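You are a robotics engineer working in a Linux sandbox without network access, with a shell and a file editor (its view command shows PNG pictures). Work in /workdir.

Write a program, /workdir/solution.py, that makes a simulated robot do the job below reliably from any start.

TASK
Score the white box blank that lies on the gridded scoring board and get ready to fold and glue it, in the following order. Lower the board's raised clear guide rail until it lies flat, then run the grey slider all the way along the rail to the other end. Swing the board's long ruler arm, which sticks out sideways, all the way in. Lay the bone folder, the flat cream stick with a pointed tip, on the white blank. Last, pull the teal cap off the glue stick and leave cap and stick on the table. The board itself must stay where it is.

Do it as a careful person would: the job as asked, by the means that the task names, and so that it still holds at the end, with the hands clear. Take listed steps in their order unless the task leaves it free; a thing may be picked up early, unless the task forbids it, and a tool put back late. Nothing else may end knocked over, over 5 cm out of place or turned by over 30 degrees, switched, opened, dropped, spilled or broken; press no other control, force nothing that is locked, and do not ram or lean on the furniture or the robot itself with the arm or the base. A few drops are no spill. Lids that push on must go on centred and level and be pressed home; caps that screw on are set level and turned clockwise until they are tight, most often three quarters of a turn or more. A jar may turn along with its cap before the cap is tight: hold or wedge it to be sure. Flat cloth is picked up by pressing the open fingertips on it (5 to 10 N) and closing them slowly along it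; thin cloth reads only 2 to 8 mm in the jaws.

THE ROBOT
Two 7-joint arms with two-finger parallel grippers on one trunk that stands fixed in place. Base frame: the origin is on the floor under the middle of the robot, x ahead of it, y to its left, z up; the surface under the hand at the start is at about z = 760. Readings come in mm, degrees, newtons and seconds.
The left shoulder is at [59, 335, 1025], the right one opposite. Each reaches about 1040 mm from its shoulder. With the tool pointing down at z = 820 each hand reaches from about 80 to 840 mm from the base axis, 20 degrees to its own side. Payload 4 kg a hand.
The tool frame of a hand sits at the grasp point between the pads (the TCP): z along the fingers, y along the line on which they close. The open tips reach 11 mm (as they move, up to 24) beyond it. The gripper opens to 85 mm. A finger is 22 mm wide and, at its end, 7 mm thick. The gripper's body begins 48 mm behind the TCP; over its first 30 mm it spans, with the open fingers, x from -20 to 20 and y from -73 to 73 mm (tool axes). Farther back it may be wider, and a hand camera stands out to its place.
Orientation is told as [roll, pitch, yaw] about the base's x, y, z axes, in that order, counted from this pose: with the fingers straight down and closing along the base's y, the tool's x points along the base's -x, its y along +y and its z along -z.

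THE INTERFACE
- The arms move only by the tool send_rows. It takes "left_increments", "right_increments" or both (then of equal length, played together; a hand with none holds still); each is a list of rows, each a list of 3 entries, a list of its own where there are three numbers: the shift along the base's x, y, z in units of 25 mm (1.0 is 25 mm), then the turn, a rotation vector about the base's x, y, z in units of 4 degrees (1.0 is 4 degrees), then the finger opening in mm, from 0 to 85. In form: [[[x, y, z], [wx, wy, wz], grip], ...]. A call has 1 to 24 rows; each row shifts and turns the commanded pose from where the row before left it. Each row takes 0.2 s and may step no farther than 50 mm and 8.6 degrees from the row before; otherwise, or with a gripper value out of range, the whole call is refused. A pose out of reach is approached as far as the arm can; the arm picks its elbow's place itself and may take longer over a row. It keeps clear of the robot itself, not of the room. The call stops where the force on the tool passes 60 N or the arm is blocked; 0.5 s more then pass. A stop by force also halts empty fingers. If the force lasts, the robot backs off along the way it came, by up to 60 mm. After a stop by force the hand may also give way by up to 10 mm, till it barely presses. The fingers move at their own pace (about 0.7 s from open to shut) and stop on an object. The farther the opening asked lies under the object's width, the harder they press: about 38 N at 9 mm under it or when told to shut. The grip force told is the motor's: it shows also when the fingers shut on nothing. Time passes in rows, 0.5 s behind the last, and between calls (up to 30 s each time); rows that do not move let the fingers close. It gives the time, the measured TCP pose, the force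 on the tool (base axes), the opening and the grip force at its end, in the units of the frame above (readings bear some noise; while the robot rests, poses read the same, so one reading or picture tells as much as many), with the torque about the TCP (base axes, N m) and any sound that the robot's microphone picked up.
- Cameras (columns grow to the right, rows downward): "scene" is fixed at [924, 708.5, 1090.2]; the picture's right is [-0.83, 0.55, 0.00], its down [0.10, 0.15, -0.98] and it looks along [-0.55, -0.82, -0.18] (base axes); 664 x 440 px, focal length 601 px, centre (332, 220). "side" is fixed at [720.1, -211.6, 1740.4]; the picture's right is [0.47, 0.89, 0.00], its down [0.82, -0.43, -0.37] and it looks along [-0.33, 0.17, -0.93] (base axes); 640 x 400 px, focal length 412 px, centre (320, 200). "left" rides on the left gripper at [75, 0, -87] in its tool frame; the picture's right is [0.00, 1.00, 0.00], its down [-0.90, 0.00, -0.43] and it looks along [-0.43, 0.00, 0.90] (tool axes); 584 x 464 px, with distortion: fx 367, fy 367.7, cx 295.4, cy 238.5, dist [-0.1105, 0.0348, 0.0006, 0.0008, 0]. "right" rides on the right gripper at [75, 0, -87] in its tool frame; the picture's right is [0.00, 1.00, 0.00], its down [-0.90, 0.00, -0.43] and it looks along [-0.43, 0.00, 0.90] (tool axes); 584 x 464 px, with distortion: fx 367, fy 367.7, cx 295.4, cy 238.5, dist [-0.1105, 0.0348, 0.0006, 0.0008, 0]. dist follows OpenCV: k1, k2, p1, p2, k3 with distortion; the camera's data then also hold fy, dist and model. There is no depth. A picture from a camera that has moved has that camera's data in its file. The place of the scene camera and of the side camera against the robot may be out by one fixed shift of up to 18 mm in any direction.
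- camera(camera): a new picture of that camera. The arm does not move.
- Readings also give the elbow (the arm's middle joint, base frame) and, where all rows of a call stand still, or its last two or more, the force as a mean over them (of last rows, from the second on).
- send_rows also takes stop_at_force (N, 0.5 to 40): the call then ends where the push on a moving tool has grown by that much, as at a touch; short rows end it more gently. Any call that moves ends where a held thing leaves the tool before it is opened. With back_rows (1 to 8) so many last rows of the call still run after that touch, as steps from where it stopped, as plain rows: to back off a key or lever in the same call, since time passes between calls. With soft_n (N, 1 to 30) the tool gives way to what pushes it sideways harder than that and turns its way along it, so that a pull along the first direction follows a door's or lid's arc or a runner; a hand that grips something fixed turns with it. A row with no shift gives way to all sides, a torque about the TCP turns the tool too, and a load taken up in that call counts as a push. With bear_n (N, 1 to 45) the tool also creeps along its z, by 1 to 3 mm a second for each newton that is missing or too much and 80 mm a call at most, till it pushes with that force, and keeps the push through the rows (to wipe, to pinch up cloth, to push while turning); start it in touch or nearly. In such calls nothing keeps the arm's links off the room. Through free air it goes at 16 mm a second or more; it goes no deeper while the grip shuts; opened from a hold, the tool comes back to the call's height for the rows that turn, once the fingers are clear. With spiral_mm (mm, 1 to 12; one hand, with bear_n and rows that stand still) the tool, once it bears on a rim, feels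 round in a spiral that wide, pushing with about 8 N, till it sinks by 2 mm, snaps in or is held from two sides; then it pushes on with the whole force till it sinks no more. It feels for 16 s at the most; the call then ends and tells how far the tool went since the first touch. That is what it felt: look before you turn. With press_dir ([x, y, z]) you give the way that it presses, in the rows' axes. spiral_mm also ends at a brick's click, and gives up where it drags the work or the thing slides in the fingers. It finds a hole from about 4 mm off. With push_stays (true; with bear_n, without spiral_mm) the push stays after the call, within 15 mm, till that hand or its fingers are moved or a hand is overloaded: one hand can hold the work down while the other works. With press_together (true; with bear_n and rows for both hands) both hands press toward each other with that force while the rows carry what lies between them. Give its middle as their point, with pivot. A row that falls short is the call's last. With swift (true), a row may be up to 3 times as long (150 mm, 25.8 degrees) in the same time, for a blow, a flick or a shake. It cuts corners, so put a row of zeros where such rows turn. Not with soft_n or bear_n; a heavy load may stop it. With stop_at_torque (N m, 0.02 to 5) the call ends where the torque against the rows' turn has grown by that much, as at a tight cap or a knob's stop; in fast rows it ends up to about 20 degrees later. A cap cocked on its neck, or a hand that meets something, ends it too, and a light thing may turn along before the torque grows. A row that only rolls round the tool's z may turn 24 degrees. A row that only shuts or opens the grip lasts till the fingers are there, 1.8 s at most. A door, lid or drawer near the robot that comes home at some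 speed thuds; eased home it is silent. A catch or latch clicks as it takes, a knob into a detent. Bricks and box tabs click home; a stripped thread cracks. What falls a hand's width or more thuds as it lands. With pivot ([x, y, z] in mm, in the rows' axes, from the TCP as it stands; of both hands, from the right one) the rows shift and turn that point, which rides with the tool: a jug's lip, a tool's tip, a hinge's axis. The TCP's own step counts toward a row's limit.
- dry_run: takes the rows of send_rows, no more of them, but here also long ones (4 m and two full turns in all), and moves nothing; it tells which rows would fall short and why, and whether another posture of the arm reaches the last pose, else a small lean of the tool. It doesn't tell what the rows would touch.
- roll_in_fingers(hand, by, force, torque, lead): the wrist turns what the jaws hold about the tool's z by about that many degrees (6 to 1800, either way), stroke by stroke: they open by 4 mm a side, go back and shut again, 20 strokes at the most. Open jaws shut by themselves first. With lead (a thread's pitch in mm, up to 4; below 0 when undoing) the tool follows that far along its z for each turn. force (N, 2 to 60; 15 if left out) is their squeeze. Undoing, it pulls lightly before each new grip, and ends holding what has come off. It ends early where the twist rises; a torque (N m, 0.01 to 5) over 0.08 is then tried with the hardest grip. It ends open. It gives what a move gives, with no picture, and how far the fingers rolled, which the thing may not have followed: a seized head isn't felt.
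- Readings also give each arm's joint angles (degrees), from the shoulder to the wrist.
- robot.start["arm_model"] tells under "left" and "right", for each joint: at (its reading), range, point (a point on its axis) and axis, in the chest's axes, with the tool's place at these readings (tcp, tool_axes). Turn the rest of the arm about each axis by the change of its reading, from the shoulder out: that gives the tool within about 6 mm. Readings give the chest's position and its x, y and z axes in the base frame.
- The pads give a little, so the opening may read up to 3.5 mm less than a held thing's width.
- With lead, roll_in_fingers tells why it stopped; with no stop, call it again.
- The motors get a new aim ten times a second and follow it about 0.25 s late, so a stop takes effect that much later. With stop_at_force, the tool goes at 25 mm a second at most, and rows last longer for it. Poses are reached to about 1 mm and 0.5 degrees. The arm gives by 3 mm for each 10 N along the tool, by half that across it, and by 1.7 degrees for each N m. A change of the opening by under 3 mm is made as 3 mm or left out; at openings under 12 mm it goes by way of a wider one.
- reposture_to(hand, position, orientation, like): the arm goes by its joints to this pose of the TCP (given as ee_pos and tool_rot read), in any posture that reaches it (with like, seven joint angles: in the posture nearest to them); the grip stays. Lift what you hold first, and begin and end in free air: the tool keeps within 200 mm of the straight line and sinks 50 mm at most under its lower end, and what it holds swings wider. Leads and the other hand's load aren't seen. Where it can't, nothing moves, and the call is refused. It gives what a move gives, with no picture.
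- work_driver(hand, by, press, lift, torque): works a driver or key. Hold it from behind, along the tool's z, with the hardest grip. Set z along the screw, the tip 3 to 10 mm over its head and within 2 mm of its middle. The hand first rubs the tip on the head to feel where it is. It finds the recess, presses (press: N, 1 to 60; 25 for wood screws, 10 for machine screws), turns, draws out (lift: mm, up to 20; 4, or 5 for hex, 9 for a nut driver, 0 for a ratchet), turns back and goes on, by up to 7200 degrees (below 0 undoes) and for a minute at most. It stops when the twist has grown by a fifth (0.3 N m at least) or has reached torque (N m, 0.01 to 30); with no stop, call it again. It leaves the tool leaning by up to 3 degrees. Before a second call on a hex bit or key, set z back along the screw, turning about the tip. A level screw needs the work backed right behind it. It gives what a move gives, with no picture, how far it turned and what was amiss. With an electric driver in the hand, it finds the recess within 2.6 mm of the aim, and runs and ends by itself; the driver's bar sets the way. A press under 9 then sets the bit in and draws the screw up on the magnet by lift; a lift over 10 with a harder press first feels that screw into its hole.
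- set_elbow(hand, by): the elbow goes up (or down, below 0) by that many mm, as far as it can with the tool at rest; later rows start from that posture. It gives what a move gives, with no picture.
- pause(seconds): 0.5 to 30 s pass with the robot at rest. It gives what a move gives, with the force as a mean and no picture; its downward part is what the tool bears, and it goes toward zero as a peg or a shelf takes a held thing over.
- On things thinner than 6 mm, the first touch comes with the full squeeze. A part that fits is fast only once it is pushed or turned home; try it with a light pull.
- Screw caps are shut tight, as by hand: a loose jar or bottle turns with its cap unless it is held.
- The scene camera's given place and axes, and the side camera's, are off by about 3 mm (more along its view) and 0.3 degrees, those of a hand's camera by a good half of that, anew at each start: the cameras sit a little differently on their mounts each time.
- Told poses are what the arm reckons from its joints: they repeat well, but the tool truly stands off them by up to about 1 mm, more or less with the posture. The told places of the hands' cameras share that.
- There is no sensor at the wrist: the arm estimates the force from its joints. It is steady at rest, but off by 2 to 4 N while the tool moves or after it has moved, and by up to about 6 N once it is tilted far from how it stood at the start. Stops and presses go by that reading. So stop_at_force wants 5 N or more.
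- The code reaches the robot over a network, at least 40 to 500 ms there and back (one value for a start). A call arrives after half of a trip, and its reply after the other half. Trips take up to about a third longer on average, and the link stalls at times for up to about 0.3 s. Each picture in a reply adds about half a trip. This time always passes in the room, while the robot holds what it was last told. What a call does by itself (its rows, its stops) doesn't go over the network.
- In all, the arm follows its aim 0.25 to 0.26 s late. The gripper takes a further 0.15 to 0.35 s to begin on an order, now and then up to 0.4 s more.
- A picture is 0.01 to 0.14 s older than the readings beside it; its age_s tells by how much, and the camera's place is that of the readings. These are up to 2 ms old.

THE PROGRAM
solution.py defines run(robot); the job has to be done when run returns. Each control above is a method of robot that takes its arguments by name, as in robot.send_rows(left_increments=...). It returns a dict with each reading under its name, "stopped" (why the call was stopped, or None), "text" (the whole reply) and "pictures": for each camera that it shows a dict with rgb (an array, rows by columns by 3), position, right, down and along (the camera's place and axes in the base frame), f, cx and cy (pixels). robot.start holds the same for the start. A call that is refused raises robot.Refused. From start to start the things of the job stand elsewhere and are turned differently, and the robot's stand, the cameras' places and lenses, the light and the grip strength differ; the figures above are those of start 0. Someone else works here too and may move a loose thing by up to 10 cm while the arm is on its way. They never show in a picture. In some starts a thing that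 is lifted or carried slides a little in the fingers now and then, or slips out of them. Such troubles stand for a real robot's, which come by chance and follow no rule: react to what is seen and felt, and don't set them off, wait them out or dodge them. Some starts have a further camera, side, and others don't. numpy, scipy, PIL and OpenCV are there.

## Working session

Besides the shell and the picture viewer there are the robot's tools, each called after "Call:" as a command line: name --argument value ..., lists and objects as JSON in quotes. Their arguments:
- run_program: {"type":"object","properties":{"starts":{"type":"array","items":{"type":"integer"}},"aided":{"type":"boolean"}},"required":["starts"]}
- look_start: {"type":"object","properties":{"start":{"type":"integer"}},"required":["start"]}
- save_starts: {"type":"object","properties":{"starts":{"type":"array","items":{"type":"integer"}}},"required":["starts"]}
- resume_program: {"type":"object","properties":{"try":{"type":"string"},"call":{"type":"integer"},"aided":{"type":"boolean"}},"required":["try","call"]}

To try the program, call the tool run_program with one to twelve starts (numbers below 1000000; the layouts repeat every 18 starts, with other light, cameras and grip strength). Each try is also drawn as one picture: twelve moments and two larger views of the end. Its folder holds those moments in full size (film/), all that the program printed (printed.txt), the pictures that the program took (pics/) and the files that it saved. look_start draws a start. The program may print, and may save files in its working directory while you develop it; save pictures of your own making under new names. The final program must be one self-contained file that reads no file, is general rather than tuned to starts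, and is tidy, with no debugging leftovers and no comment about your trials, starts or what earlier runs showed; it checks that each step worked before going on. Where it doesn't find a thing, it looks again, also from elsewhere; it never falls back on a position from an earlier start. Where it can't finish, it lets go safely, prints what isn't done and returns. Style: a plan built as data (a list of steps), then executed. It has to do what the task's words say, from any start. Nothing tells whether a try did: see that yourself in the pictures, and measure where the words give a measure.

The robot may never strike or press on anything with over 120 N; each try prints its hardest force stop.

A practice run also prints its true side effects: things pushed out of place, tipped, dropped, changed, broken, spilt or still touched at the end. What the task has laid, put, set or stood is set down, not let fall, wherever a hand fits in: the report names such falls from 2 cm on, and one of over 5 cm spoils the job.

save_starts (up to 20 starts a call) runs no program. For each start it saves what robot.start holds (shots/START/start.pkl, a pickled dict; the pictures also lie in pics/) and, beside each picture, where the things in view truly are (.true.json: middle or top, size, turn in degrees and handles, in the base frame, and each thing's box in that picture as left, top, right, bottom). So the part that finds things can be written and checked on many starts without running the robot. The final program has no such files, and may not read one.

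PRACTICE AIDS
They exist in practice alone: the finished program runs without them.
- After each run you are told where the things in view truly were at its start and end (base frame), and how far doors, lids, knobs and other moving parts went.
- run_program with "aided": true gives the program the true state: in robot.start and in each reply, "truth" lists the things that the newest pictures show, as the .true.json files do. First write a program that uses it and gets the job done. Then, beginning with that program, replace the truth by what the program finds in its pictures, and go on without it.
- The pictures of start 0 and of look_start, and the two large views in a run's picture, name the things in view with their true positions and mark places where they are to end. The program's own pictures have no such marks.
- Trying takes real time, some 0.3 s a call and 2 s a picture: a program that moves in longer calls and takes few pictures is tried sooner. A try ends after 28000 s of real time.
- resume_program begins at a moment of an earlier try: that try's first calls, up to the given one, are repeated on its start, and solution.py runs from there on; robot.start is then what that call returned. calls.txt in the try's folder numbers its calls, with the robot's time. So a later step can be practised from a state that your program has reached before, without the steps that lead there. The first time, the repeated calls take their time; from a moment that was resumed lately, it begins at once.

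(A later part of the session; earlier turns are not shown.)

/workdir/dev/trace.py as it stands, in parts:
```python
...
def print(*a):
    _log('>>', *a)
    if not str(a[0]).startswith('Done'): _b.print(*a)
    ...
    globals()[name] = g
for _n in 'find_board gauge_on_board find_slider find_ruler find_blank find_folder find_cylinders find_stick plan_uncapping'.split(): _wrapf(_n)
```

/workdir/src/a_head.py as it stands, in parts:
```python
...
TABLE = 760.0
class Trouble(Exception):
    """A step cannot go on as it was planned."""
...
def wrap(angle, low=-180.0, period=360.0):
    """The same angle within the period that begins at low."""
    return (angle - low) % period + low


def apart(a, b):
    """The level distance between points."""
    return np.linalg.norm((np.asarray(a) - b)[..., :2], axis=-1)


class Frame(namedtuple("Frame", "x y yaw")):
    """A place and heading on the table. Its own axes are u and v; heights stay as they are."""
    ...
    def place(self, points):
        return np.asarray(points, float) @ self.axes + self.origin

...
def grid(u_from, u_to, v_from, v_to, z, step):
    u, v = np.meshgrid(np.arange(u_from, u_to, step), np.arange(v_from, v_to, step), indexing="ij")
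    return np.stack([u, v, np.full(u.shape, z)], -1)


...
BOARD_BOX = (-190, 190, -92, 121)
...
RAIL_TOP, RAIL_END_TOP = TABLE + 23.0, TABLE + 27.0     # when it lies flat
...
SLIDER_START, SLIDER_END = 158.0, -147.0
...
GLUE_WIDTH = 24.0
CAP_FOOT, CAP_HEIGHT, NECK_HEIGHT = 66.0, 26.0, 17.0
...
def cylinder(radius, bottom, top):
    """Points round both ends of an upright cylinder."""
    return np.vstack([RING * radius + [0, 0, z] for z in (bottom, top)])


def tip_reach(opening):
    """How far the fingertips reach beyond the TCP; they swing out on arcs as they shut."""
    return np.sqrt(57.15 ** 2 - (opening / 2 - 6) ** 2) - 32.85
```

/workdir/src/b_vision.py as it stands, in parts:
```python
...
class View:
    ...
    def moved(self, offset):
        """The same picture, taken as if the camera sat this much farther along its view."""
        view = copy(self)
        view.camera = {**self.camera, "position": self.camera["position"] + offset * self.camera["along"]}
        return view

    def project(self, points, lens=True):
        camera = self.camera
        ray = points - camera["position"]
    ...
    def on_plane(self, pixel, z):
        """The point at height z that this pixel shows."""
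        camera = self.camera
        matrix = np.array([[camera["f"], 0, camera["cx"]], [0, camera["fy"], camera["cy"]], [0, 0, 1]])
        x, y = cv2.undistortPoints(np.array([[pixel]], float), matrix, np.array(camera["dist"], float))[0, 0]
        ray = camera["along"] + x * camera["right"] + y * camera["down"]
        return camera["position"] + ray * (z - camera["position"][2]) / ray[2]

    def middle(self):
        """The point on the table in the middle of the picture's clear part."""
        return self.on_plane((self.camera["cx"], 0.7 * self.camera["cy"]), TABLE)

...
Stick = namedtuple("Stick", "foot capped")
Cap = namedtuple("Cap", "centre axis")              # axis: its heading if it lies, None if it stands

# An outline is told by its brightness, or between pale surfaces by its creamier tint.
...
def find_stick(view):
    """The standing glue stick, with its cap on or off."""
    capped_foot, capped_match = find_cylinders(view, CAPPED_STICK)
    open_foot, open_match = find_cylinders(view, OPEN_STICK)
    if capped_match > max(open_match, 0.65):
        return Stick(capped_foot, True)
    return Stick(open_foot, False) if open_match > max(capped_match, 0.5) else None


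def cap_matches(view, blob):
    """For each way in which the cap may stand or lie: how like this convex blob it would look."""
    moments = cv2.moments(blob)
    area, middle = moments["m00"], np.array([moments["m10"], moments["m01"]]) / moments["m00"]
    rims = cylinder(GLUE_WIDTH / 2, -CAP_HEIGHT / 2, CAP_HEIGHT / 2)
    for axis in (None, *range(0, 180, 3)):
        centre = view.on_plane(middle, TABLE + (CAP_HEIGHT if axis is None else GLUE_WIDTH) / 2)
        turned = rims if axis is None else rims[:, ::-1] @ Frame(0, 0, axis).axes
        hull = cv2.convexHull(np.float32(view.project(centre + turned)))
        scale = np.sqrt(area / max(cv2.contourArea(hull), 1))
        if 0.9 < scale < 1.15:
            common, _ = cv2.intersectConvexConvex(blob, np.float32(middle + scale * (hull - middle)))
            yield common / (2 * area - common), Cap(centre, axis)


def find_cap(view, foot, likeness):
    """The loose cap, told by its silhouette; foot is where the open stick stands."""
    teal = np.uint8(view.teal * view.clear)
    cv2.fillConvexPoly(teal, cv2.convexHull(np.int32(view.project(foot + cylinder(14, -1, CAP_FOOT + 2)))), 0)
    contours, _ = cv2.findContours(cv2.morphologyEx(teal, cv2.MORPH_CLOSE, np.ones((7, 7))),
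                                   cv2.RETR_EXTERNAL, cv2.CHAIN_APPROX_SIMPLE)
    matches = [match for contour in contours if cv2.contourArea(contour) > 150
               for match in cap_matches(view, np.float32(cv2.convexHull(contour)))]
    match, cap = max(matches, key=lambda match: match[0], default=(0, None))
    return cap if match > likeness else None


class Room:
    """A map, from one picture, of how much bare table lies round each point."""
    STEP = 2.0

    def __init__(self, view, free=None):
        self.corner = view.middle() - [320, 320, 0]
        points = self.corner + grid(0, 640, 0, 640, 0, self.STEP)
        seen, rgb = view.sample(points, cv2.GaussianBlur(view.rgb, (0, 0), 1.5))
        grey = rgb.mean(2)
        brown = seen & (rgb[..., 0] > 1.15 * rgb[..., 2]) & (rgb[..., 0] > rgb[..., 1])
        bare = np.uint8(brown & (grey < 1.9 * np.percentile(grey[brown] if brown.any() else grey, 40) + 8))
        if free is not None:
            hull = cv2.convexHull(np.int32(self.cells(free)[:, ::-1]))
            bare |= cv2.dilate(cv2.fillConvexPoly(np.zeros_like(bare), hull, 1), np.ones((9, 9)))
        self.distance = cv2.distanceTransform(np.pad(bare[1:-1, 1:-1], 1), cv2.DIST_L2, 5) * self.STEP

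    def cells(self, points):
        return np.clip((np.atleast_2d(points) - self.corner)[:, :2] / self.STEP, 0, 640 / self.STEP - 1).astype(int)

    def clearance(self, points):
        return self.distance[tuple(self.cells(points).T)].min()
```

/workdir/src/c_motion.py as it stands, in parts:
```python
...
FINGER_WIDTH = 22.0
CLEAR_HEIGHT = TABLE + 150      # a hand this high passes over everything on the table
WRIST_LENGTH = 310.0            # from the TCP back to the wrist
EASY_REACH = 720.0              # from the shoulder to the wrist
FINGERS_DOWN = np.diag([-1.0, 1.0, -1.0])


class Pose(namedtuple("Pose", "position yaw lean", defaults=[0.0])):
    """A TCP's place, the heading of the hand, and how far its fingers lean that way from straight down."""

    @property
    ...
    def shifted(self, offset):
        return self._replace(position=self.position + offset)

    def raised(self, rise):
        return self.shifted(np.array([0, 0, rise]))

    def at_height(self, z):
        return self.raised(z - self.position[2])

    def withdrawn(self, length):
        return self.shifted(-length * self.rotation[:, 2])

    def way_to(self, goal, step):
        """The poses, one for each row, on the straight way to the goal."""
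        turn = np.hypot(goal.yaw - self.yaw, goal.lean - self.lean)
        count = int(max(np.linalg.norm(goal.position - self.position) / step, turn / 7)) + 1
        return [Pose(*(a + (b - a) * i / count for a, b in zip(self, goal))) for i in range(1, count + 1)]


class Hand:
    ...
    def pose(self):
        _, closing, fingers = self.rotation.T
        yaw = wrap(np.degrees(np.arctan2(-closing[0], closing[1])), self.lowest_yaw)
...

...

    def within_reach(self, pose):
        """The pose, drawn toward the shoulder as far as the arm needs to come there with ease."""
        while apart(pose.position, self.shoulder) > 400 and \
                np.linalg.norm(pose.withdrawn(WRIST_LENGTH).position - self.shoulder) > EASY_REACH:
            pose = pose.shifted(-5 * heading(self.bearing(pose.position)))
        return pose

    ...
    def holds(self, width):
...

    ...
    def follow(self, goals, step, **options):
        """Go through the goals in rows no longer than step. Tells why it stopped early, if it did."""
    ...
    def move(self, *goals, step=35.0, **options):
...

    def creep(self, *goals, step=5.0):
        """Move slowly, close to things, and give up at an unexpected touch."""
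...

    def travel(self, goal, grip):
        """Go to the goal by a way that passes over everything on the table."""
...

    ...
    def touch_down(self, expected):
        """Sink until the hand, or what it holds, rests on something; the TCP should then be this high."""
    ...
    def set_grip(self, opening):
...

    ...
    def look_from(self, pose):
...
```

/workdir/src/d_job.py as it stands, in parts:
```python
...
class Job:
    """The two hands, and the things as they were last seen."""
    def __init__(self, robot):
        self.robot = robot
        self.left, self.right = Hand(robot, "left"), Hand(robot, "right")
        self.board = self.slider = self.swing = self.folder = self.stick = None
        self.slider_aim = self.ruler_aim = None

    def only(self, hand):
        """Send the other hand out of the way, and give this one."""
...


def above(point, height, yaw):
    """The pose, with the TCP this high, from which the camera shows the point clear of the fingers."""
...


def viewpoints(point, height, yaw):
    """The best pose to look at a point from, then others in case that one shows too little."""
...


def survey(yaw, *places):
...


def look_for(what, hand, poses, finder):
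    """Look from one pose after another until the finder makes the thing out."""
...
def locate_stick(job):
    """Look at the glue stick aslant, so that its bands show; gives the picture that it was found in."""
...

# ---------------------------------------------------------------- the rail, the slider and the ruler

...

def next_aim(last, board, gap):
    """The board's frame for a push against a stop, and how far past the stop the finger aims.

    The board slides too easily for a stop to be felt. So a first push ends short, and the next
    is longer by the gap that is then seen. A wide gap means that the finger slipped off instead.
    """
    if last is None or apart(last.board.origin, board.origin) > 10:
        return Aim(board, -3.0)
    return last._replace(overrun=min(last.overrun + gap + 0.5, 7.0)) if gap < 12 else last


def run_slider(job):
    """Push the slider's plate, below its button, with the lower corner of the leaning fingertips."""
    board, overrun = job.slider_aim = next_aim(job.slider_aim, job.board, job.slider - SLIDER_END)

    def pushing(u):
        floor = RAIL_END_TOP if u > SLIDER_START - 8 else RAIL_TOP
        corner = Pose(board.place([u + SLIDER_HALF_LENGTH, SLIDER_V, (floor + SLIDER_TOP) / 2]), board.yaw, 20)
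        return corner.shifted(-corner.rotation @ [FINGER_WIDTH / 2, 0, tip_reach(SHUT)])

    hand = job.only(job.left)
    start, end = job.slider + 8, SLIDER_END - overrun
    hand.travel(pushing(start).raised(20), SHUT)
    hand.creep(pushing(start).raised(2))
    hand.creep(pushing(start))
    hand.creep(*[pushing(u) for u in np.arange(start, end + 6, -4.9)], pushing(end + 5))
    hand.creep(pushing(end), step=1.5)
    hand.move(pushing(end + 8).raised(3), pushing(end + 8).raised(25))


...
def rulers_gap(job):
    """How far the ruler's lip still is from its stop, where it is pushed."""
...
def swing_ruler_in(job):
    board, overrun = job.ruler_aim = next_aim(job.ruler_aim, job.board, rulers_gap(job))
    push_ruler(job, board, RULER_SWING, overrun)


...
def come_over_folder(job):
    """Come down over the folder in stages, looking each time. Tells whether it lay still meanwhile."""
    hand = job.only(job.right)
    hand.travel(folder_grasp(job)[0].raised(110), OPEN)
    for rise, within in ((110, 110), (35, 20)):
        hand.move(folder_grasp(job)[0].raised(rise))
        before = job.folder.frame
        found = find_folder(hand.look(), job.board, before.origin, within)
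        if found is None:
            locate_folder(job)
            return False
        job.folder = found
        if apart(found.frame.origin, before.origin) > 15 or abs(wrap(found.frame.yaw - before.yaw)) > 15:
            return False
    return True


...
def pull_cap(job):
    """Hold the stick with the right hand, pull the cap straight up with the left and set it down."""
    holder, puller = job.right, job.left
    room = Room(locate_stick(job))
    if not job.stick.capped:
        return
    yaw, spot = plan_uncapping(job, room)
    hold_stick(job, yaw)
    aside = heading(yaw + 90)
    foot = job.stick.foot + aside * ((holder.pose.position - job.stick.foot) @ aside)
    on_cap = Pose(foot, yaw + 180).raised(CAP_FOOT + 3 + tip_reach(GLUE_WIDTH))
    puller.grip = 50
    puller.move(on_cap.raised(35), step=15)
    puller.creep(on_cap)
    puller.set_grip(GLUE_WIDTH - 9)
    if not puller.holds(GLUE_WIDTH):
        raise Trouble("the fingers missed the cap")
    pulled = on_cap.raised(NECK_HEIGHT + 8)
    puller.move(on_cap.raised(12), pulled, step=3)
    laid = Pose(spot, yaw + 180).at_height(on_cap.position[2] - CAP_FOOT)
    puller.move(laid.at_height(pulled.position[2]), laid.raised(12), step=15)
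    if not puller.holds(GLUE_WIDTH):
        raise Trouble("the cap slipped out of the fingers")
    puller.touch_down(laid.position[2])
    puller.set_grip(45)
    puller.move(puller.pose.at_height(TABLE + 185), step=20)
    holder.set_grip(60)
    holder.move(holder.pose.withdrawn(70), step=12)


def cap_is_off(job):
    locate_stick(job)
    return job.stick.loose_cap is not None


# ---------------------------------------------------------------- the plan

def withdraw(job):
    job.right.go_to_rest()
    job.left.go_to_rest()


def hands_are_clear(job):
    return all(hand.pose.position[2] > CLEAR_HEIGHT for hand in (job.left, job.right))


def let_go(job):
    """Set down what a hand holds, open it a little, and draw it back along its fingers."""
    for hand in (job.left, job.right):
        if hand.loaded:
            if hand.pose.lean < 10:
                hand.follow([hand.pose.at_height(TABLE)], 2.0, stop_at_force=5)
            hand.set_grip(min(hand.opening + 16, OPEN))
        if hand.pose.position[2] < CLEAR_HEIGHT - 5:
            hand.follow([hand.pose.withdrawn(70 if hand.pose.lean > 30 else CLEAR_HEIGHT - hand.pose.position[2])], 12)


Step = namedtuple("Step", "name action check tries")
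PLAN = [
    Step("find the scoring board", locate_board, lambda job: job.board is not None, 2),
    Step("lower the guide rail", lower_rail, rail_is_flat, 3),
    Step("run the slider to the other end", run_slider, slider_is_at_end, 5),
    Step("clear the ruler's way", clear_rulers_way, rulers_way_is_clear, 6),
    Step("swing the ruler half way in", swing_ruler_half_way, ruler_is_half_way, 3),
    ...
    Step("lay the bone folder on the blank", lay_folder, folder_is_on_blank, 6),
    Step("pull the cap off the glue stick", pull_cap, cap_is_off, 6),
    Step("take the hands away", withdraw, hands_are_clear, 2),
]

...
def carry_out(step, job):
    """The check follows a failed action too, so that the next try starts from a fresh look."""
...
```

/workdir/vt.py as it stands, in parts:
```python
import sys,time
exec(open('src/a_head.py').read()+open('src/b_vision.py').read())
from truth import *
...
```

View /workdir/start0/pics/000_side.png

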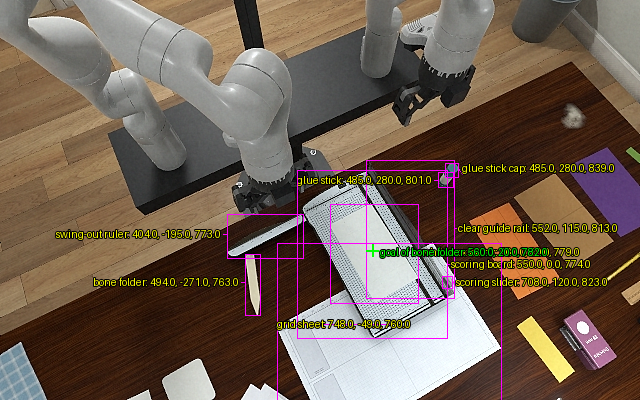

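```bash
cd /workdir && cp -r src src_v2 && python3 - <<'P'
import re
p='src/b_vision.py'; s=open(p).read()
old=s[s.index('def find_cap(view'):s.index('class Room:')]
new='''def find_cap(view, foot, likeness, lead):
    """The loose cap, told by its silhouette; foot is where the open stick stands.

    From some sides it looks much the same standing and lying; one must then match better by the lead.
    """
    teal = np.uint8(view.teal * view.clear)
    cv2.fillConvexPoly(teal, cv2.convexHull(np.int32(view.project(foot + cylinder(14, -1, CAP_FOOT + 2)))), 0)
    contours, _ = cv2.findContours(cv2.morphologyEx(teal, cv2.MORPH_CLOSE, np.ones((7, 7))),
                                   cv2.RETR_EXTERNAL, cv2.CHAIN_APPROX_SIMPLE)
    matches = [match for contour in contours if cv2.contourArea(contour) > 150
               for match in cap_matches(view, np.float32(cv2.convexHull(contour)))]
    best, cap = max(matches, key=lambda match: match[0], default=(0, None))
    rival = max((match for match, other in matches if other.stands != cap.stands), default=0)
    return cap if best > max(likeness, rival + lead) else None


'''
s=s.replace(old,new)
s=s.replace('''Cap = namedtuple("Cap", "centre axis")              # axis: its heading if it lies, None if it stands
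''','''Cap = namedtuple("Cap", "centre stands yaw")        # yaw: the heading of its axis, if it lies
''')
old=s[s.index('    for axis in (None, *range'):s.index('def find_cap(view')]
new='''    for stands, yaw in [(True, 90)] + [(False, yaw) for yaw in range(0, 180, 3)]:
        centre = view.on_plane(middle, TABLE + (CAP_HEIGHT if stands else GLUE_WIDTH) / 2)
        turned = rims if stands else rims[:, ::-1] @ Frame(0, 0, yaw).axes
        hull = cv2.convexHull(np.float32(view.project(centre + turned)))
        scale = np.sqrt(area / max(cv2.contourArea(hull), 1))
        if 0.9 < scale < 1.15:
            common, _ = cv2.intersectConvexConvex(blob, np.float32(middle + scale * (hull - middle)))
            yield common / (2 * area - common), Cap(centre, stands, yaw)


'''
s=s.replace(old,new)
s=s.replace("max(capped_match, 0.5) else None","max(capped_match, 0.45) else None")
open(p,'w').write(s)

p='src/c_motion.py'; s=open(p).read()
s=s.replace('''FINGERS_DOWN = np.diag([-1.0, 1.0, -1.0])
''','''FINGERS_DOWN = np.diag([-1.0, 1.0, -1.0])

# The lowest and highest corners, in the tool's axes, of the half open fingers, the body, the wrist and the camera.
HAND_BOXES = np.array([[(-12, -36, -15), (12, 36, 24)], [(-20, -73, -78), (20, 73, -15)],
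                       [(-45, -45, -300), (45, 45, -78)], [(0, -25, -110), (95, 25, -65)]])
''')
s=s.replace('''    def way_to(self, goal, step):''','''    def distance_to(self, points):
        """How near a hand in this pose comes to any of the points."""
        local = ((points - self.position) @ self.rotation)[:, None]
        return np.linalg.norm(local - np.clip(local, HAND_BOXES[:, 0], HAND_BOXES[:, 1]), axis=2).min()

    def way_to(self, goal, step):''')
s=s.replace('''    def within_reach(self, pose):
        """The pose, drawn toward the shoulder as far as the arm needs to come there with ease."""
        while apart(pose.position, self.shoulder) > 400 and \\
                np.linalg.norm(pose.withdrawn(WRIST_LENGTH).position - self.shoulder) > EASY_REACH:
''','''    def reaches(self, pose):
        return np.linalg.norm(pose.withdrawn(WRIST_LENGTH).position - self.shoulder) < EASY_REACH

    def within_reach(self, pose):
        """The pose, drawn toward the shoulder as far as the arm needs to come there with ease."""
        while apart(pose.position, self.shoulder) > 400 and not self.reaches(pose):
''')
open(p,'w').write(s)

p='src/d_job.py'; s=open(p).read()
s=s.replace('''        self.board = self.slider = self.swing = self.folder = self.stick = None
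        self.slider_aim = self.ruler_aim = None
''','''        self.board = self.slider = self.swing = self.folder = self.stick = self.cap = None
        self.slider_aim = self.ruler_aim = None
        self.cap_is_upright = False     # known to be so: it was set down that way, or has been felt
''')
s=s.replace('''# ---------------------------------------------------------------- the rail, the slider''','''def locate_cap(job):
    """Look for the loose cap round the stick, then from close by and from where the stick can't hide it."""
    hand, foot = job.only(job.left), job.stick.foot
    near = job.cap.centre if job.cap else foot + [70, 0, 0]
    poses = survey(180, *(near[:2] + aside for aside in ((0, 0), (0, 170), (0, -110), (-140, 0), (140, 0))))
    near = look_for("the cap", hand, poses, partial(find_cap, foot=foot, likeness=0.8, lead=0)).centre
    across = wrap(np.degrees(np.arctan2(*(near - foot)[1::-1])) + 90, 80, 180)
    poses = [pose for turn in (0, -45) for pose in viewpoints(near, CLEAR_HEIGHT, across + turn)]
    job.cap = look_for("the cap", hand, poses, partial(find_cap, foot=foot, likeness=0.91, lead=0.025))


# ---------------------------------------------------------------- the rail, the slider''').replace("return view\n\n\ndef locate_cap","return view\n\n\ndef locate_cap")
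old=s[s.index('    pulled = on_cap.raised(NECK'):s.index('# ---------------------------------------------------------------- the plan')]
new='''    pulled = on_cap.raised(NECK_HEIGHT + 8)
    puller.move(on_cap.raised(12), pulled, step=3)
    laid = Pose(spot, yaw + 180).at_height(on_cap.position[2] - CAP_FOOT)
    puller.move(pulled.shifted((spot - foot) * 45 / apart(spot, foot)), laid.raised(18), step=18)
    set_cap_down(job, laid)
    job.cap, job.cap_is_upright = Cap(spot + [0, 0, CAP_HEIGHT / 2], True, 90), True
    puller.move(puller.pose.at_height(TABLE + 185), step=20)
    holder.set_grip(60)
    holder.move(holder.pose.withdrawn(70), step=12)


def set_cap_down(job, laid):
    hand = job.left
    hand.touch_down(laid.position[2])
    if not hand.holds(GLUE_WIDTH):
        raise Trouble("the cap slipped out of the fingers")
    hand.set_grip(45)


def cap_is_off(job):
    locate_stick(job)
    return not job.stick.capped


# ---------------------------------------------------------------- a cap that has fallen

def hand_gap(job, poses):
    """How near a hand in these poses comes to the open glue stick or to the board."""
    radius = GLUE_WIDTH / 2
    stick = job.stick.foot + [[0, 0, z] for z in np.linspace(0, CAP_FOOT + NECK_HEIGHT, 8)]
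    edge = job.board.place([[u, BOARD_BOX[3] - radius, RAIL_TOP - radius] for u in range(*BOARD_BOX[:2], 15)])
    return min(pose.distance_to(np.vstack([stick, edge])) for pose in poses) - radius


def round_cap(centre, yaw, lean):
    """The pose whose fingertips reach just past the cap's middle."""
    return Pose(centre, yaw, lean).withdrawn(tip_reach(GLUE_WIDTH) - 4)


def quarter_turn(cap):
    """The poses in which the cap is gripped, and set down again after it is tipped by a right angle."""
    return round_cap(cap.centre, cap.yaw, 40), round_cap(cap.centre, cap.yaw, -50)


def feeling_pose(cap):
    """The pose, with the fingers 40 apart, in which one fingertip's corner lies amid the standing cap's top."""
    corner = Pose(cap.centre, cap.yaw, -40).raised(CAP_HEIGHT / 2)
    return corner.shifted(-corner.rotation @ [-FINGER_WIDTH / 2, 23.5, tip_reach(40)])


def room_to_turn(job, cap):
    """The hand's least gap while it turns or feels the cap there; none if the arm can't."""
    taken, laid = quarter_turn(cap)
    if abs(cap.yaw - 90) > 20 or not job.left.reaches(laid):
        return 0.0
    return hand_gap(job, [taken.withdrawn(40), *taken.way_to(laid, 35), feeling_pose(cap)])


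def shift_cap(job, taken, laid):
    """Grip the cap in one pose and set it down in another, low over the table unless the stick is in the way."""
    hand = job.left
    hand.travel(taken.withdrawn(40), 45)
    hand.creep(taken)
    hand.set_grip(GLUE_WIDTH - 9)
    if not hand.holds(GLUE_WIDTH):
        raise Trouble("the fingers missed the cap")
    low_gap = hand_gap(job, taken.raised(15).way_to(laid.raised(15), 10))
    rise = 15 if low_gap > min(10, hand_gap(job, [taken]) - 1) else CAP_FOOT + NECK_HEIGHT + 15
    hand.move(taken.raised(rise), laid.raised(rise), laid.raised(15), step=15)
    set_cap_down(job, laid)
    hand.move(hand.pose.withdrawn(40), step=12)


def carry_cap_out(job):
    """Carry the cap, as it stands or lies, to bare table where the hand has room to turn it."""
    centre, stands, yaw = job.cap
    room = Room(job.left.look_from(above(job.board.place([-50, 420, 0]), TABLE + 270, 180)))
    places = job.board.place(grid(-170, 50, 300, 520, centre[2], 15)).reshape(-1, 3)
    spot = max(places, key=lambda place: 2 * min(room_to_turn(job, Cap(place, True, 90)), 25)
               + min(room.clearance(place), 35) - 0.02 * apart(place, centre))
    grips = [round_cap(centre, yaw + turn, lean) for turn in range(0, 180, 15 if stands else 90) for lean in (0, -20, 20)]
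    taken = max(grips, key=lambda grip: min(hand_gap(job, [grip, grip.withdrawn(40)]), 20))
    shift_cap(job, taken, round_cap(spot, taken.yaw + 90 - yaw, taken.lean))
    job.cap = Cap(spot, stands, 90)


def is_closed_on_top(job):
    """The cap's ends look alike, so feel its top: a fingertip's corner sinks into the open end."""
    hand, feeling = job.left, feeling_pose(job.cap)
    hand.travel(feeling.raised(25), 40)
    hand.creep(feeling.raised(6))
    hand.follow([feeling.raised(-6)], 1.0, stop_at_force=5)
    sunk = feeling.position[2] - hand.pose.position[2]
    hand.move(feeling.raised(25))
    return abs(sunk) < 3


def right_cap(job):
    """Bring a cap that has fallen one move nearer to standing with its closed end up."""
    if job.cap is None or job.cap_is_upright:
        return
    if room_to_turn(job, job.cap) < 10:
        carry_cap_out(job)
    elif job.cap.stands and is_closed_on_top(job):
        job.cap_is_upright = True
    else:
        shift_cap(job, *quarter_turn(job.cap))


def cap_stands_upright(job):
    locate_cap(job)
    job.cap_is_upright &= job.cap.stands
    return job.cap_is_upright


'''
s=s.replace(old,new)
s=s.replace('''cap_is_off, 6),
''','''cap_is_off, 6),
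    Step("leave the cap standing on the table", right_cap, cap_stands_upright, 12),
''')
s=s.replace("min(last.overrun + gap + 0.5, 7.0)","min(last.overrun + share * gap + 0.5, 7.0)")
s=s.replace("def next_aim(last, board, gap):","def next_aim(last, board, gap, share):")
s=s.replace("""is longer by the gap that is then seen. A wide gap means that the finger slipped off instead.""","""is longer by a share of the gap that is then seen. A wide gap means that the finger slipped off.""")
s=s.replace("job.slider - SLIDER_END)\n\n    def pushing","job.slider - SLIDER_END, 1.0)\n\n    def pushing")
s=s.replace("next_aim(job.ruler_aim, job.board, rulers_gap(job))","next_aim(job.ruler_aim, job.board, rulers_gap(job), 0.7)")
s=s.replace("apart(found.frame.origin, before.origin) > 15 or","apart(found.frame.origin, before.origin) > limit or")
s=s.replace("for rise, within in ((110, 110), (35, 20)):","for rise, within, limit in ((110, 110, 15), (35, 20, 7)):")
open(p,'w').write(s)
P
sed -i "s/find_stick plan_uncapping/find_stick find_cap plan_uncapping/" dev/trace.py
cat > dev/e9.py <<'P'

def run(robot):
    job = Job(robot)
    job.board = Frame(600., -50., 0.)
    for hand in (job.left, job.right):
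        hand.easy_posture = np.array([-10.0, 17.7, -47.3, 80.6, 12.9, 87.2, 143.4]); hand.grip = hand.opening
    for index, step in list(enumerate(PLAN))[-3:]:
        if not carry_out(step, job):
            print("Not done", step.name); return
        print(f"Done: {step.name}")
P
./build.sh dev/trace.py dev/e9.py; grep -n "ruler\|overrun" runs/012_start116/log.txt | cut -c1-200 | head -30
```

```text
1317 solution.py
3:  view01 right |folder [633, -365, 763] -75.0 |stick [535, 280, 801] -90.0 |cap [535, 280, 839] -90.0 |board [600, 0, 774] -90.0 |slider [758, 120, 823] 0.0 |ruler [454, -195, 773] 0.0
7:  view02 left |folder [633, -365, 763] -75.0 |stick [535, 280, 801] -90.0 |cap [535, 280, 839] -90.0 |board [600, 0, 774] -90.0 |slider [758, 120, 823] 0.0 |ruler [454, -195, 773] 0.0
16:  view03 left |folder [633, -365, 763] -75.0 |stick [535, 280, 801] -90.0 |cap [535, 280, 839] -90.0 |board [600, 0, 774] -90.0 |slider [758, 77, 788] 0.0 |ruler [454, -196, 773] 0.0
30:  view04 left |folder [633, -365, 763] -75.0 |stick [535, 280, 801] -90.0 |cap [535, 280, 839] -90.0 |board [600, 0, 774] -90.0 |slider [457, 78, 788] 300.8 |ruler [454, -196, 773] -0.0
41:  view05 left |folder [633, -365, 763] -75.0 |stick [535, 280, 801] -90.0 |cap [535, 280, 839] -90.0 |board [600, 0, 774] -90.0 |slider [453, 78, 787] 305.0 |ruler [453, -196, 773] -0.0
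47:  view06 right |folder [633, -365, 763] -75.0 |stick [535, 280, 801] -90.0 |cap [535, 280, 839] -90.0 |board [600, 0, 774] -90.0 |slider [453, 78, 787] 305.0 |ruler [453, -196, 773] -0.0
49:     find_ruler -> -0.10 (0.1s)
51:  view07 right |folder [633, -365, 763] -75.0 |stick [535, 280, 801] -90.0 |cap [535, 280, 839] -90.0 |slider [453, 78, 787] 305.0 |ruler [453, -196, 773] -0.0
53:>> Done: clear the ruler's way
61:  view08 right |folder [633, -365, 763] -75.0 |stick [535, 280, 801] -90.0 |cap [535, 280, 839] -90.0 |board [600, 0, 774] -90.0 |slider [453, 78, 787] 305.0 |ruler [512, -174, 773] 41.7
63:     find_ruler -> 41.60 (0.0s)
64:>> Done: swing the ruler half way in
66:  view09 right |folder [633, -365, 763] -75.0 |stick [535, 280, 801] -90.0 |cap [535, 280, 839] -90.0 |slider [453, 78, 787] 305.0 |ruler [512, -174, 773] 41.7
68:>> Done: see that the ruler's way is still clear
76:  view10 right |folder [633, -365, 763] -75.0 |stick [535, 280, 801] -90.0 |cap [535, 280, 839] -90.0 |board [600, 0, 774] -90.0 |slider [453, 78, 787] 305.0 |ruler [542, -120, 773] 83.3
78:     find_ruler -> 83.40 (0.1s)
86:  view11 right |folder [633, -365, 763] -75.0 |stick [535, 280, 801] -90.0 |cap [535, 280, 839] -90.0 |board [600, 3, 774] -90.0 |slider [454, 81, 788] 305.0 |ruler [543, -110, 773] 88.0
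88:     find_ruler -> 88.10 (0.1s)
89:>> Done: swing the ruler all the way in
91:  view12 right |folder [633, -365, 763] -75.0 |stick [535, 280, 801] -90.0 |cap [535, 280, 839] -90.0 |board [600, 3, 774] -90.0 |slider [454, 81, 788] 305.0 |ruler [543, -110, 773] 88.0
96:  view13 right |folder [633, -365, 763] -75.0 |stick [535, 280, 801] -90.0 |cap [535, 280, 839] -90.0 |slider [454, 81, 788] 305.0 |ruler [543, -110, 773] 88.0
99:  view14 right |folder [633, -365, 763] -75.0 |stick [535, 280, 801] -90.0 |cap [535, 280, 839] -90.0 |slider [454, 81, 788] 305.0 |ruler [543, -110, 773] 88.0
115:  view15 right |folder [607, 13, 783] 1.0 |stick [535, 280, 801] -90.0 |cap [535, 280, 839] -90.0 |board [600, 3, 774] -90.0 |slider [454, 81, 788] 305.0 |ruler [543, -110, 773] 88.0
119:  view16 right |folder [607, 13, 783] 1.0 |stick [535, 280, 801] -90.0 |cap [535, 280, 839] -90.0 |board [600, 3, 774] -90.0 |slider [454, 81, 788] 305.0 |ruler [543, -110, 773] 88.0
124:  view17 left |folder [607, 13, 783] 1.0 |stick [535, 280, 801] -90.0 |cap [535, 280, 839] -90.0 |board [600, 3, 774] -90.0 |slider [454, 81, 788] 305.0 |ruler [543, -110, 773] 88.0
131:  view18 left |folder [607, 13, 783] 1.0 |stick [535, 280, 801] -90.0 |cap [535, 280, 839] -90.0 |board [600, 3, 774] -90.0 |slider [454, 81, 788] 305.0 |ruler [543, -110, 773] 88.0
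136:  view19 left |folder [607, 13, 783] 1.0 |stick [535, 280, 801] -90.0 |cap [535, 280, 839] -90.0 |board [600, 3, 774] -90.0 |slider [454, 81, 788] 305.0 |ruler [543, -110, 773] 88.0
154:  view20 left |folder [607, 13, 783] 1.0 |stick [535, 279, 801] -90.0 |cap [595, 317, 773] -90.0 |board [600, 3, 774] -90.0 |slider [454, 81, 788] 305.0 |ruler [543, -110, 773] 88.0
```

Call:
resume_program --try "012_start105" --call 142 --aided true

```text
start 105: the program ran to its end; ended at 415 s after 45 calls; force stops 0; side effects: none; picture: runs/019_start105/film.png
truly, at the start (base frame, mm): clear guide rail middle [602.0, 65.0, 813.0], turned to 91.0 degrees (shut 0.0, open 92.0); scoring slider middle [758.0, 70.0, 823.0], slid to 0.0 (shut 0.0, open 305.0); swing-out ruler middle [454.0, -245.0, 773.0], turned to 0.0 degrees (shut 88.0, open 0.0); bone folder middle [576.0, -473.0, 763.0], turned 94.0 degrees; white box blank middle [610.0, -30.0, 779.0], its own corners [[501.0, 28.0, 779.0], [503.0, -93.0, 779.0], [719.0, -88.0, 779.0], [717.0, 32.0, 779.0]], 100% lying open; glue stick middle [535.0, 230.0, 801.0], turned -90.0 degrees; glue stick cap middle [535.0, 230.0, 839.0], turned -90.0 degrees; scoring button middle [758.0, 77.0, 822.0], slid to -0.0 (shut 0.0, open 2.0); scoring board middle [600.0, -50.0, 774.0], turned -90.0 degrees; orange box blank middle [765.0, 285.0, 760.0], its own corners [[660.0, 351.0, 761.0], [654.0, 230.0, 761.0], [870.0, 219.0, 761.0], [876.0, 339.0, 761.0]], 100% lying open; scored card base middle [760.0, 445.0, 760.0], its own corners [[650.0, 511.0, 761.0], [655.0, 371.0, 761.0], [870.0, 379.0, 761.0], [866.0, 518.0, 761.0]], 100% lying open
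truly, at the end (base frame, mm): clear guide rail middle [602.0, 37.0, 782.0], turned to -0.0 degrees (shut 0.0, open 92.0); scoring slider middle [453.0, 28.0, 787.0], slid to 305.0 (shut 0.0, open 305.0); swing-out ruler middle [542.0, -163.0, 773.0], turned to 88.0 degrees (shut 88.0, open 0.0); bone folder middle [611.0, -38.0, 782.0], turned -179.0 degrees; white box blank middle [610.0, -30.0, 779.0], its own corners [[501.0, 28.0, 779.0], [503.0, -92.0, 779.0], [719.0, -88.0, 779.0], [717.0, 33.0, 779.0]], 100% lying open; glue stick middle [535.0, 230.0, 801.0], turned -90.0 degrees; glue stick cap middle [613.0, 408.0, 773.0], turned -27.0 degrees; pulpboard coaster middle [685.0, -540.0, 761.0], turned -88.0 degrees; scored card base middle [760.0, 445.0, 760.0], its own corners [[650.0, 511.0, 761.0], [655.0, 371.0, 761.0], [870.0, 379.0, 761.0], [866.0, 518.0, 761.0]], 100% lying open; rubber stamp middle [772.0, -555.0, 773.0], turned -81.0 degrees; note card middle [682.0, -685.0, 760.0], its own corners [[647.0, -620.0, 760.0], [640.0, -747.0, 760.0], [717.0, -751.0, 760.0], [723.0, -624.0, 760.0]], 100% lying open
truly, parts that move: clear guide rail turns from 0 (shut) to 92 (open) degrees: 91 at the start, -0 to 91 on the way, -0 at the end; scoring slider slides from 0 (shut) to 305 (open) mm: 0 at the start, 0 to 305 on the way, 305 at the end; swing-out ruler turns from 88 (shut) to 0 (open) degrees: 0 at the start, 0 to 88 on the way, 88 at the end; scoring button slides from 0 (shut) to 2 (open) mm: -0 at the start, -0 to -0 on the way, -0 at the end; punch ram slides from 0 (shut) to 11 (open) mm: -0 at the start, -0 to -0 on the way, -0 at the end; punch lever turns from 0 (shut) to 8 (open) degrees: -0 at the start, -0 to -0 on the way, -0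 at the end
leave the cap standing on the table: the left hand did not get there: stopped in row 12 (left hand): the held thing left the tool; the commanded pose is now the measured one
```

```bash
cd /workdir && sed -E 's/ J \[.*E \[[^]]*\]//; s/\|folder[^|]*//; s/\|board.*//' runs/019_start105/log.txt | cut -c1-190
```

```text
  [323.5] left n=6  -> [604.8, 290.2, 1030.1] yaw 180.0 lean -0.0 op 85.3 F [-0.2, -0.7, -1.4]  []
  view01 left |stick [535, 230, 801] -90.0 |cap [575, 253, 772] -60.0 tilt 90 
     find_cylinders -> ([535.4, 230.6, 760.0],0.32) (0.1s)
     find_cylinders -> ([554.6, 238.7, 760.0],0.35) (0.1s)
     find_stick -> None (0.3s)
  [326.3] left n=5  -> [704.4, 289.2, 1029.5] yaw 180.0 lean 0.2 op 85.3 F [-0.5, 1.3, 0.9]  []
  view02 left |stick [535, 230, 801] -90.0 |cap [575, 253, 772] -60.0 tilt 90 |slider [453, 28, 787] 305.0 |ruler [542, -163, 773] 88.0
     find_cylinders -> ([534.2, 231.0, 760.0],0.40) (0.2s)
     find_cylinders -> ([534.5, 231.4, 760.0],0.73) (0.2s)
     find_stick -> ([534.5, 231.4, 760.0],False) (0.4s)
  [329.1] left n=4  -> [638.6, 231.4, 989.8] yaw 180.1 lean -0.2 op 85.3 F [-1.6, 0.7, -0.7]  []
  view03 left |stick [535, 230, 801] -90.0 |cap [575, 253, 772] -60.0 tilt 90 
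     find_cylinders -> ([535.4, 231.0, 760.0],0.38) (0.2s)
     find_cylinders -> ([535.6, 231.1, 760.0],0.77) (0.2s)
     find_stick -> ([535.6, 231.1, 760.0],False) (0.4s)
>> Done: pull the cap off the glue stick
  [331.5] left n=3  -> [619.6, 231.4, 1030.7] yaw 180.1 lean -0.2 op 85.3 F [-1.1, 0.2, -1.0]  []
  view04 left |stick [535, 230, 801] -90.0 |cap [575, 253, 772] -60.0 tilt 90 
     find_cap -> ([575.8, 253.2, 772.0],False,30) (0.0s)
  [335.0] left n=10  -> [569.3, 266.7, 909.6] yaw 118.7 lean 0.4 op 85.3 F [-1.9, -0.4, -0.9]  []
  view05 left |stick [535, 230, 801] -90.0 |cap [575, 253, 772] -60.0 tilt 90 
     find_cap -> ([575.4, 251.0, 772.0],False,30) (0.0s)
  [338.4] left n=10  -> [564.8, 370.4, 1029.9] yaw 179.7 lean -0.4 op 85.3 F [-1.5, -0.6, -0.7]  []
  view06 left |stick [535, 230, 801] -90.0 |cap [575, 253, 772] -60.0 tilt 90 |slider [453, 28, 787] 305.0 |ruler [542, -163, 773] 88.0
  [345.1] left n=24  -> [593.2, 260.2, 855.2] yaw 30.3 lean -19.7 op 45.4 F [-2.2, 1.7, -0.2]  []
  [346.2] left n=1  -> [592.7, 261.4, 829.0] yaw 29.8 lean -20.0 op 45.4 F [0.2, -0.4, -0.6]  []
  [348.9] left n=9 {'stop_at_force': 9} -> [580.9, 254.2, 790.2] yaw 29.9 lean -20.1 op 45.4 F [-1.5, -0.2, 0.7]  []
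  [350.5] left n=1  -> [580.9, 254.2, 791.5] yaw 29.8 lean -20.0 op 24.5 F [-1.7, -0.1, -0.5]  []
  [353.9] left n=12  -> [610.5, 391.0, 805.5] yaw 90.4 lean -20.3 op 15.1 F [-0.6, -0.1, -1.8] stopped in row 12 (left hand): the held thing left the tool []
>> leave the cap standing on the table: the left hand did not get there: stopped in row 12 (left hand): the held thing left the tool; the commanded pose is now the measured one
  [356.6] left n=9  -> [610.5, 427.2, 903.7] yaw 90.3 lean -20.3 op 15.1 F [0.0, 0.5, -3.0]  []
  [357.9] left n=1  -> [610.5, 427.2, 910.5] yaw 90.3 lean -20.3 op 15.1 F [-0.9, -0.1, -2.5]  []
  [361.8] left n=15  -> [589.3, 250.1, 1029.2] yaw 180.3 lean -0.0 op 85.3 F [-1.8, 0.9, -1.1]  []
  view07 left |stick [535, 230, 801] -90.0 |cap [611, 407, 772] -5.0 tilt 90 
     find_cap -> ([613.4, 406.9, 772.0],False,87) (0.0s)
  [364.9] left n=8  -> [599.3, 414.1, 910.2] yaw 156.1 lean 0.1 op 85.3 F [-0.9, 2.0, 0.1]  []
  view08 left |stick [535, 230, 801] -90.0 |cap [611, 407, 772] -5.0 tilt 90 |slider [453, 28, 787] 305.0 |ruler [542, -163, 773] 88.0
     find_cap -> ([612.9, 406.5, 772.0],False,84) (0.0s)
  [369.4] left n=15  -> [609.1, 368.2, 818.0] yaw 84.0 lean 40.1 op 45.4 F [-3.1, 1.4, 0.2]  []
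  [371.9] left n=8 {'stop_at_force': 9} -> [611.5, 394.1, 787.7] yaw 84.0 lean 39.9 op 45.4 F [-1.4, -0.1, 2.1]  []
  [374.0] left n=1  -> [611.3, 393.7, 787.6] yaw 84.0 lean 39.9 op 24.1 F [-1.6, -0.5, 2.0]  []
  [377.9] left n=15  -> [614.0, 422.2, 799.7] yaw 84.3 lean -50.5 op 24.1 F [-0.3, 1.3, -1.8]  []
  [381.4] left n=15 {'stop_at_force': 5} -> [614.9, 422.5, 785.8] yaw 84.4 lean -50.2 op 24.1 F [0.0, 0.5, -0.9] stopped in row 13 (left hand): TOUCH []
  [382.8] left n=1  -> [614.9, 422.5, 785.8] yaw 84.4 lean -50.2 op 45.4 F [0.1, 0.7, -1.4]  []
  [384.5] left n=4  -> [617.0, 452.6, 810.6] yaw 84.3 lean -50.4 op 45.4 F [-0.9, -1.1, -2.5]  []
  [386.0] left n=3  -> [616.9, 453.3, 910.3] yaw 84.3 lean -50.3 op 45.4 F [-1.7, 0.6, -2.4]  []
  [390.3] left n=17  -> [628.7, 405.9, 1030.5] yaw 180.2 lean 0.2 op 85.3 F [-1.3, 0.4, -1.1]  []
  view09 left |stick [535, 230, 801] -90.0 |cap [613, 408, 773] -27.0 |slider [453, 28, 787] 305.0 |ruler [542, -163, 773] 88.0
     find_cap -> ([613.3, 407.9, 773.0],True,90) (0.0s)
  [392.7] left n=5  -> [598.7, 414.9, 910.0] yaw 156.0 lean -0.3 op 85.3 F [-0.6, 0.2, -0.9]  []
  view10 left |stick [535, 230, 801] -90.0 |cap [613, 408, 773] -27.0 |slider [453, 28, 787] 305.0 |ruler [542, -163, 773] 88.0
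     find_cap -> ([613.7, 407.6, 773.0],True,90) (0.0s)
  [397.2] left n=15  -> [637.6, 413.3, 835.8] yaw 90.2 lean -39.8 op 40.0 F [-0.4, -0.4, -1.5]  []
  [398.9] left n=4 {'stop_at_force': 9} -> [636.6, 413.9, 816.1] yaw 90.2 lean -40.2 op 40.0 F [-1.9, -0.5, -0.6]  []
  [401.8] left n=12 {'stop_at_force': 5} -> [637.2, 414.6, 809.9] yaw 90.2 lean -40.0 op 40.3 F [-2.0, 0.0, -1.0] stopped in row 10 (left hand): TOUCH []
  [403.1] left n=1  -> [637.1, 413.2, 834.7] yaw 89.6 lean -39.6 op 40.0 F [-0.7, -0.1, -1.0]  []
  [404.6] left n=3  -> [636.6, 412.6, 911.0] yaw 89.7 lean -39.6 op 40.0 F [-0.2, 0.2, -4.3]  []
  [408.7] left n=16  -> [628.2, 408.5, 1029.2] yaw 180.3 lean -0.2 op 85.0 F [-0.7, -0.4, -1.7]  []
  view11 left |stick [535, 230, 801] -90.0 |cap [613, 408, 773] -27.0 |slider [453, 28, 787] 305.0 |ruler [542, -163, 773] 88.0
     find_cap -> ([613.6, 408.3, 773.0],True,90) (0.0s)
  [411.1] left n=5  -> [599.1, 414.7, 909.6] yaw 156.1 lean 0.2 op 85.0 F [-0.5, 0.9, -0.5]  []
  view12 left |stick [535, 230, 801] -90.0 |cap [613, 408, 773] -27.0 |slider [453, 28, 787] 305.0 |ruler [542, -163, 773] 88.0
     find_cap -> ([613.4, 407.8, 773.0],True,90) (0.0s)
>> Done: leave the cap standing on the table
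  [414.9] left n=11  -> [420.0, 429.0, 1019.7] yaw 89.8 lean 0.0 op 85.0 F [-0.5, -1.0, -0.5]  []
>> Done: take the hands away
```

View /workdir/runs/019_start105/film.png

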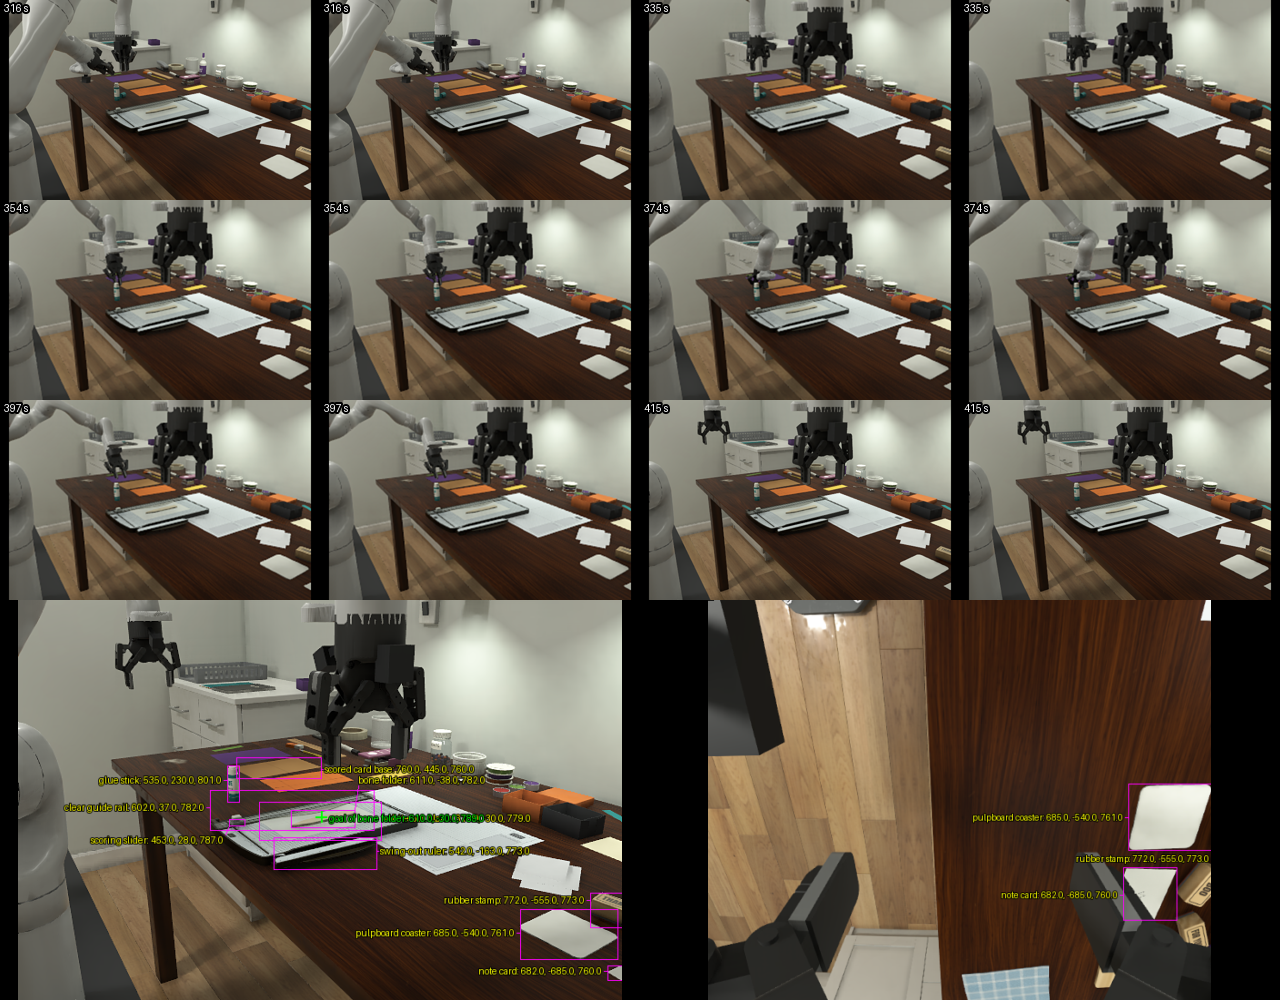

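Call:
resume_program --try "016_start105" --call 166 --aided true

```text
start 105: the program ran to its end; ended at 499 s after 61 calls; force stops 0; side effects: none; picture: runs/020_start105/film.png
truly, at the start (base frame, mm): clear guide rail middle [602.0, 65.0, 813.0], turned to 91.0 degrees (shut 0.0, open 92.0); scoring slider middle [758.0, 70.0, 823.0], slid to 0.0 (shut 0.0, open 305.0); swing-out ruler middle [454.0, -245.0, 773.0], turned to 0.0 degrees (shut 88.0, open 0.0); bone folder middle [576.0, -473.0, 763.0], turned 94.0 degrees; white box blank middle [610.0, -30.0, 779.0], its own corners [[501.0, 28.0, 779.0], [503.0, -93.0, 779.0], [719.0, -88.0, 779.0], [717.0, 32.0, 779.0]], 100% lying open; glue stick middle [535.0, 230.0, 801.0], turned -90.0 degrees; glue stick cap middle [535.0, 230.0, 839.0], turned -90.0 degrees; scoring button middle [758.0, 77.0, 822.0], slid to -0.0 (shut 0.0, open 2.0); scoring board middle [600.0, -50.0, 774.0], turned -90.0 degrees; orange box blank middle [765.0, 285.0, 760.0], its own corners [[660.0, 351.0, 761.0], [654.0, 230.0, 761.0], [870.0, 219.0, 761.0], [876.0, 339.0, 761.0]], 100% lying open; scored card base middle [760.0, 445.0, 760.0], its own corners [[650.0, 511.0, 761.0], [655.0, 371.0, 761.0], [870.0, 379.0, 761.0], [866.0, 518.0, 761.0]], 100% lying open
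truly, at the end (base frame, mm): clear guide rail middle [602.0, 37.0, 782.0], turned to -0.0 degrees (shut 0.0, open 92.0); scoring slider middle [453.0, 28.0, 787.0], slid to 305.0 (shut 0.0, open 305.0); swing-out ruler middle [542.0, -163.0, 773.0], turned to 88.0 degrees (shut 88.0, open 0.0); bone folder middle [611.0, -38.0, 782.0], turned -179.0 degrees; white box blank middle [610.0, -30.0, 779.0], its own corners [[501.0, 28.0, 779.0], [503.0, -92.0, 779.0], [719.0, -88.0, 779.0], [717.0, 33.0, 779.0]], 100% lying open; glue stick middle [535.0, 230.0, 801.0], turned -90.0 degrees; glue stick cap middle [613.0, 389.0, 773.0], turned -23.0 degrees; pulpboard coaster middle [685.0, -540.0, 761.0], turned -88.0 degrees; scored card base middle [760.0, 445.0, 760.0], its own corners [[650.0, 511.0, 761.0], [655.0, 371.0, 761.0], [870.0, 379.0, 761.0], [866.0, 518.0, 761.0]], 100% lying open; rubber stamp middle [772.0, -555.0, 773.0], turned -81.0 degrees; note card middle [682.0, -685.0, 760.0], its own corners [[647.0, -620.0, 760.0], [640.0, -747.0, 760.0], [717.0, -751.0, 760.0], [723.0, -624.0, 760.0]], 100% lying open
truly, parts that move: clear guide rail turns from 0 (shut) to 92 (open) degrees: 91 at the start, -0 to 91 on the way, -0 at the end; scoring slider slides from 0 (shut) to 305 (open) mm: 0 at the start, 0 to 305 on the way, 305 at the end; swing-out ruler turns from 88 (shut) to 0 (open) degrees: 0 at the start, 0 to 88 on the way, 88 at the end; scoring button slides from 0 (shut) to 2 (open) mm: -0 at the start, -0 to -0 on the way, -0 at the end; punch ram slides from 0 (shut) to 11 (open) mm: -0 at the start, -0 to -0 on the way, -0 at the end; punch lever turns from 0 (shut) to 8 (open) degrees: -0 at the start, -0 to -0 on the way, -0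 at the end
```

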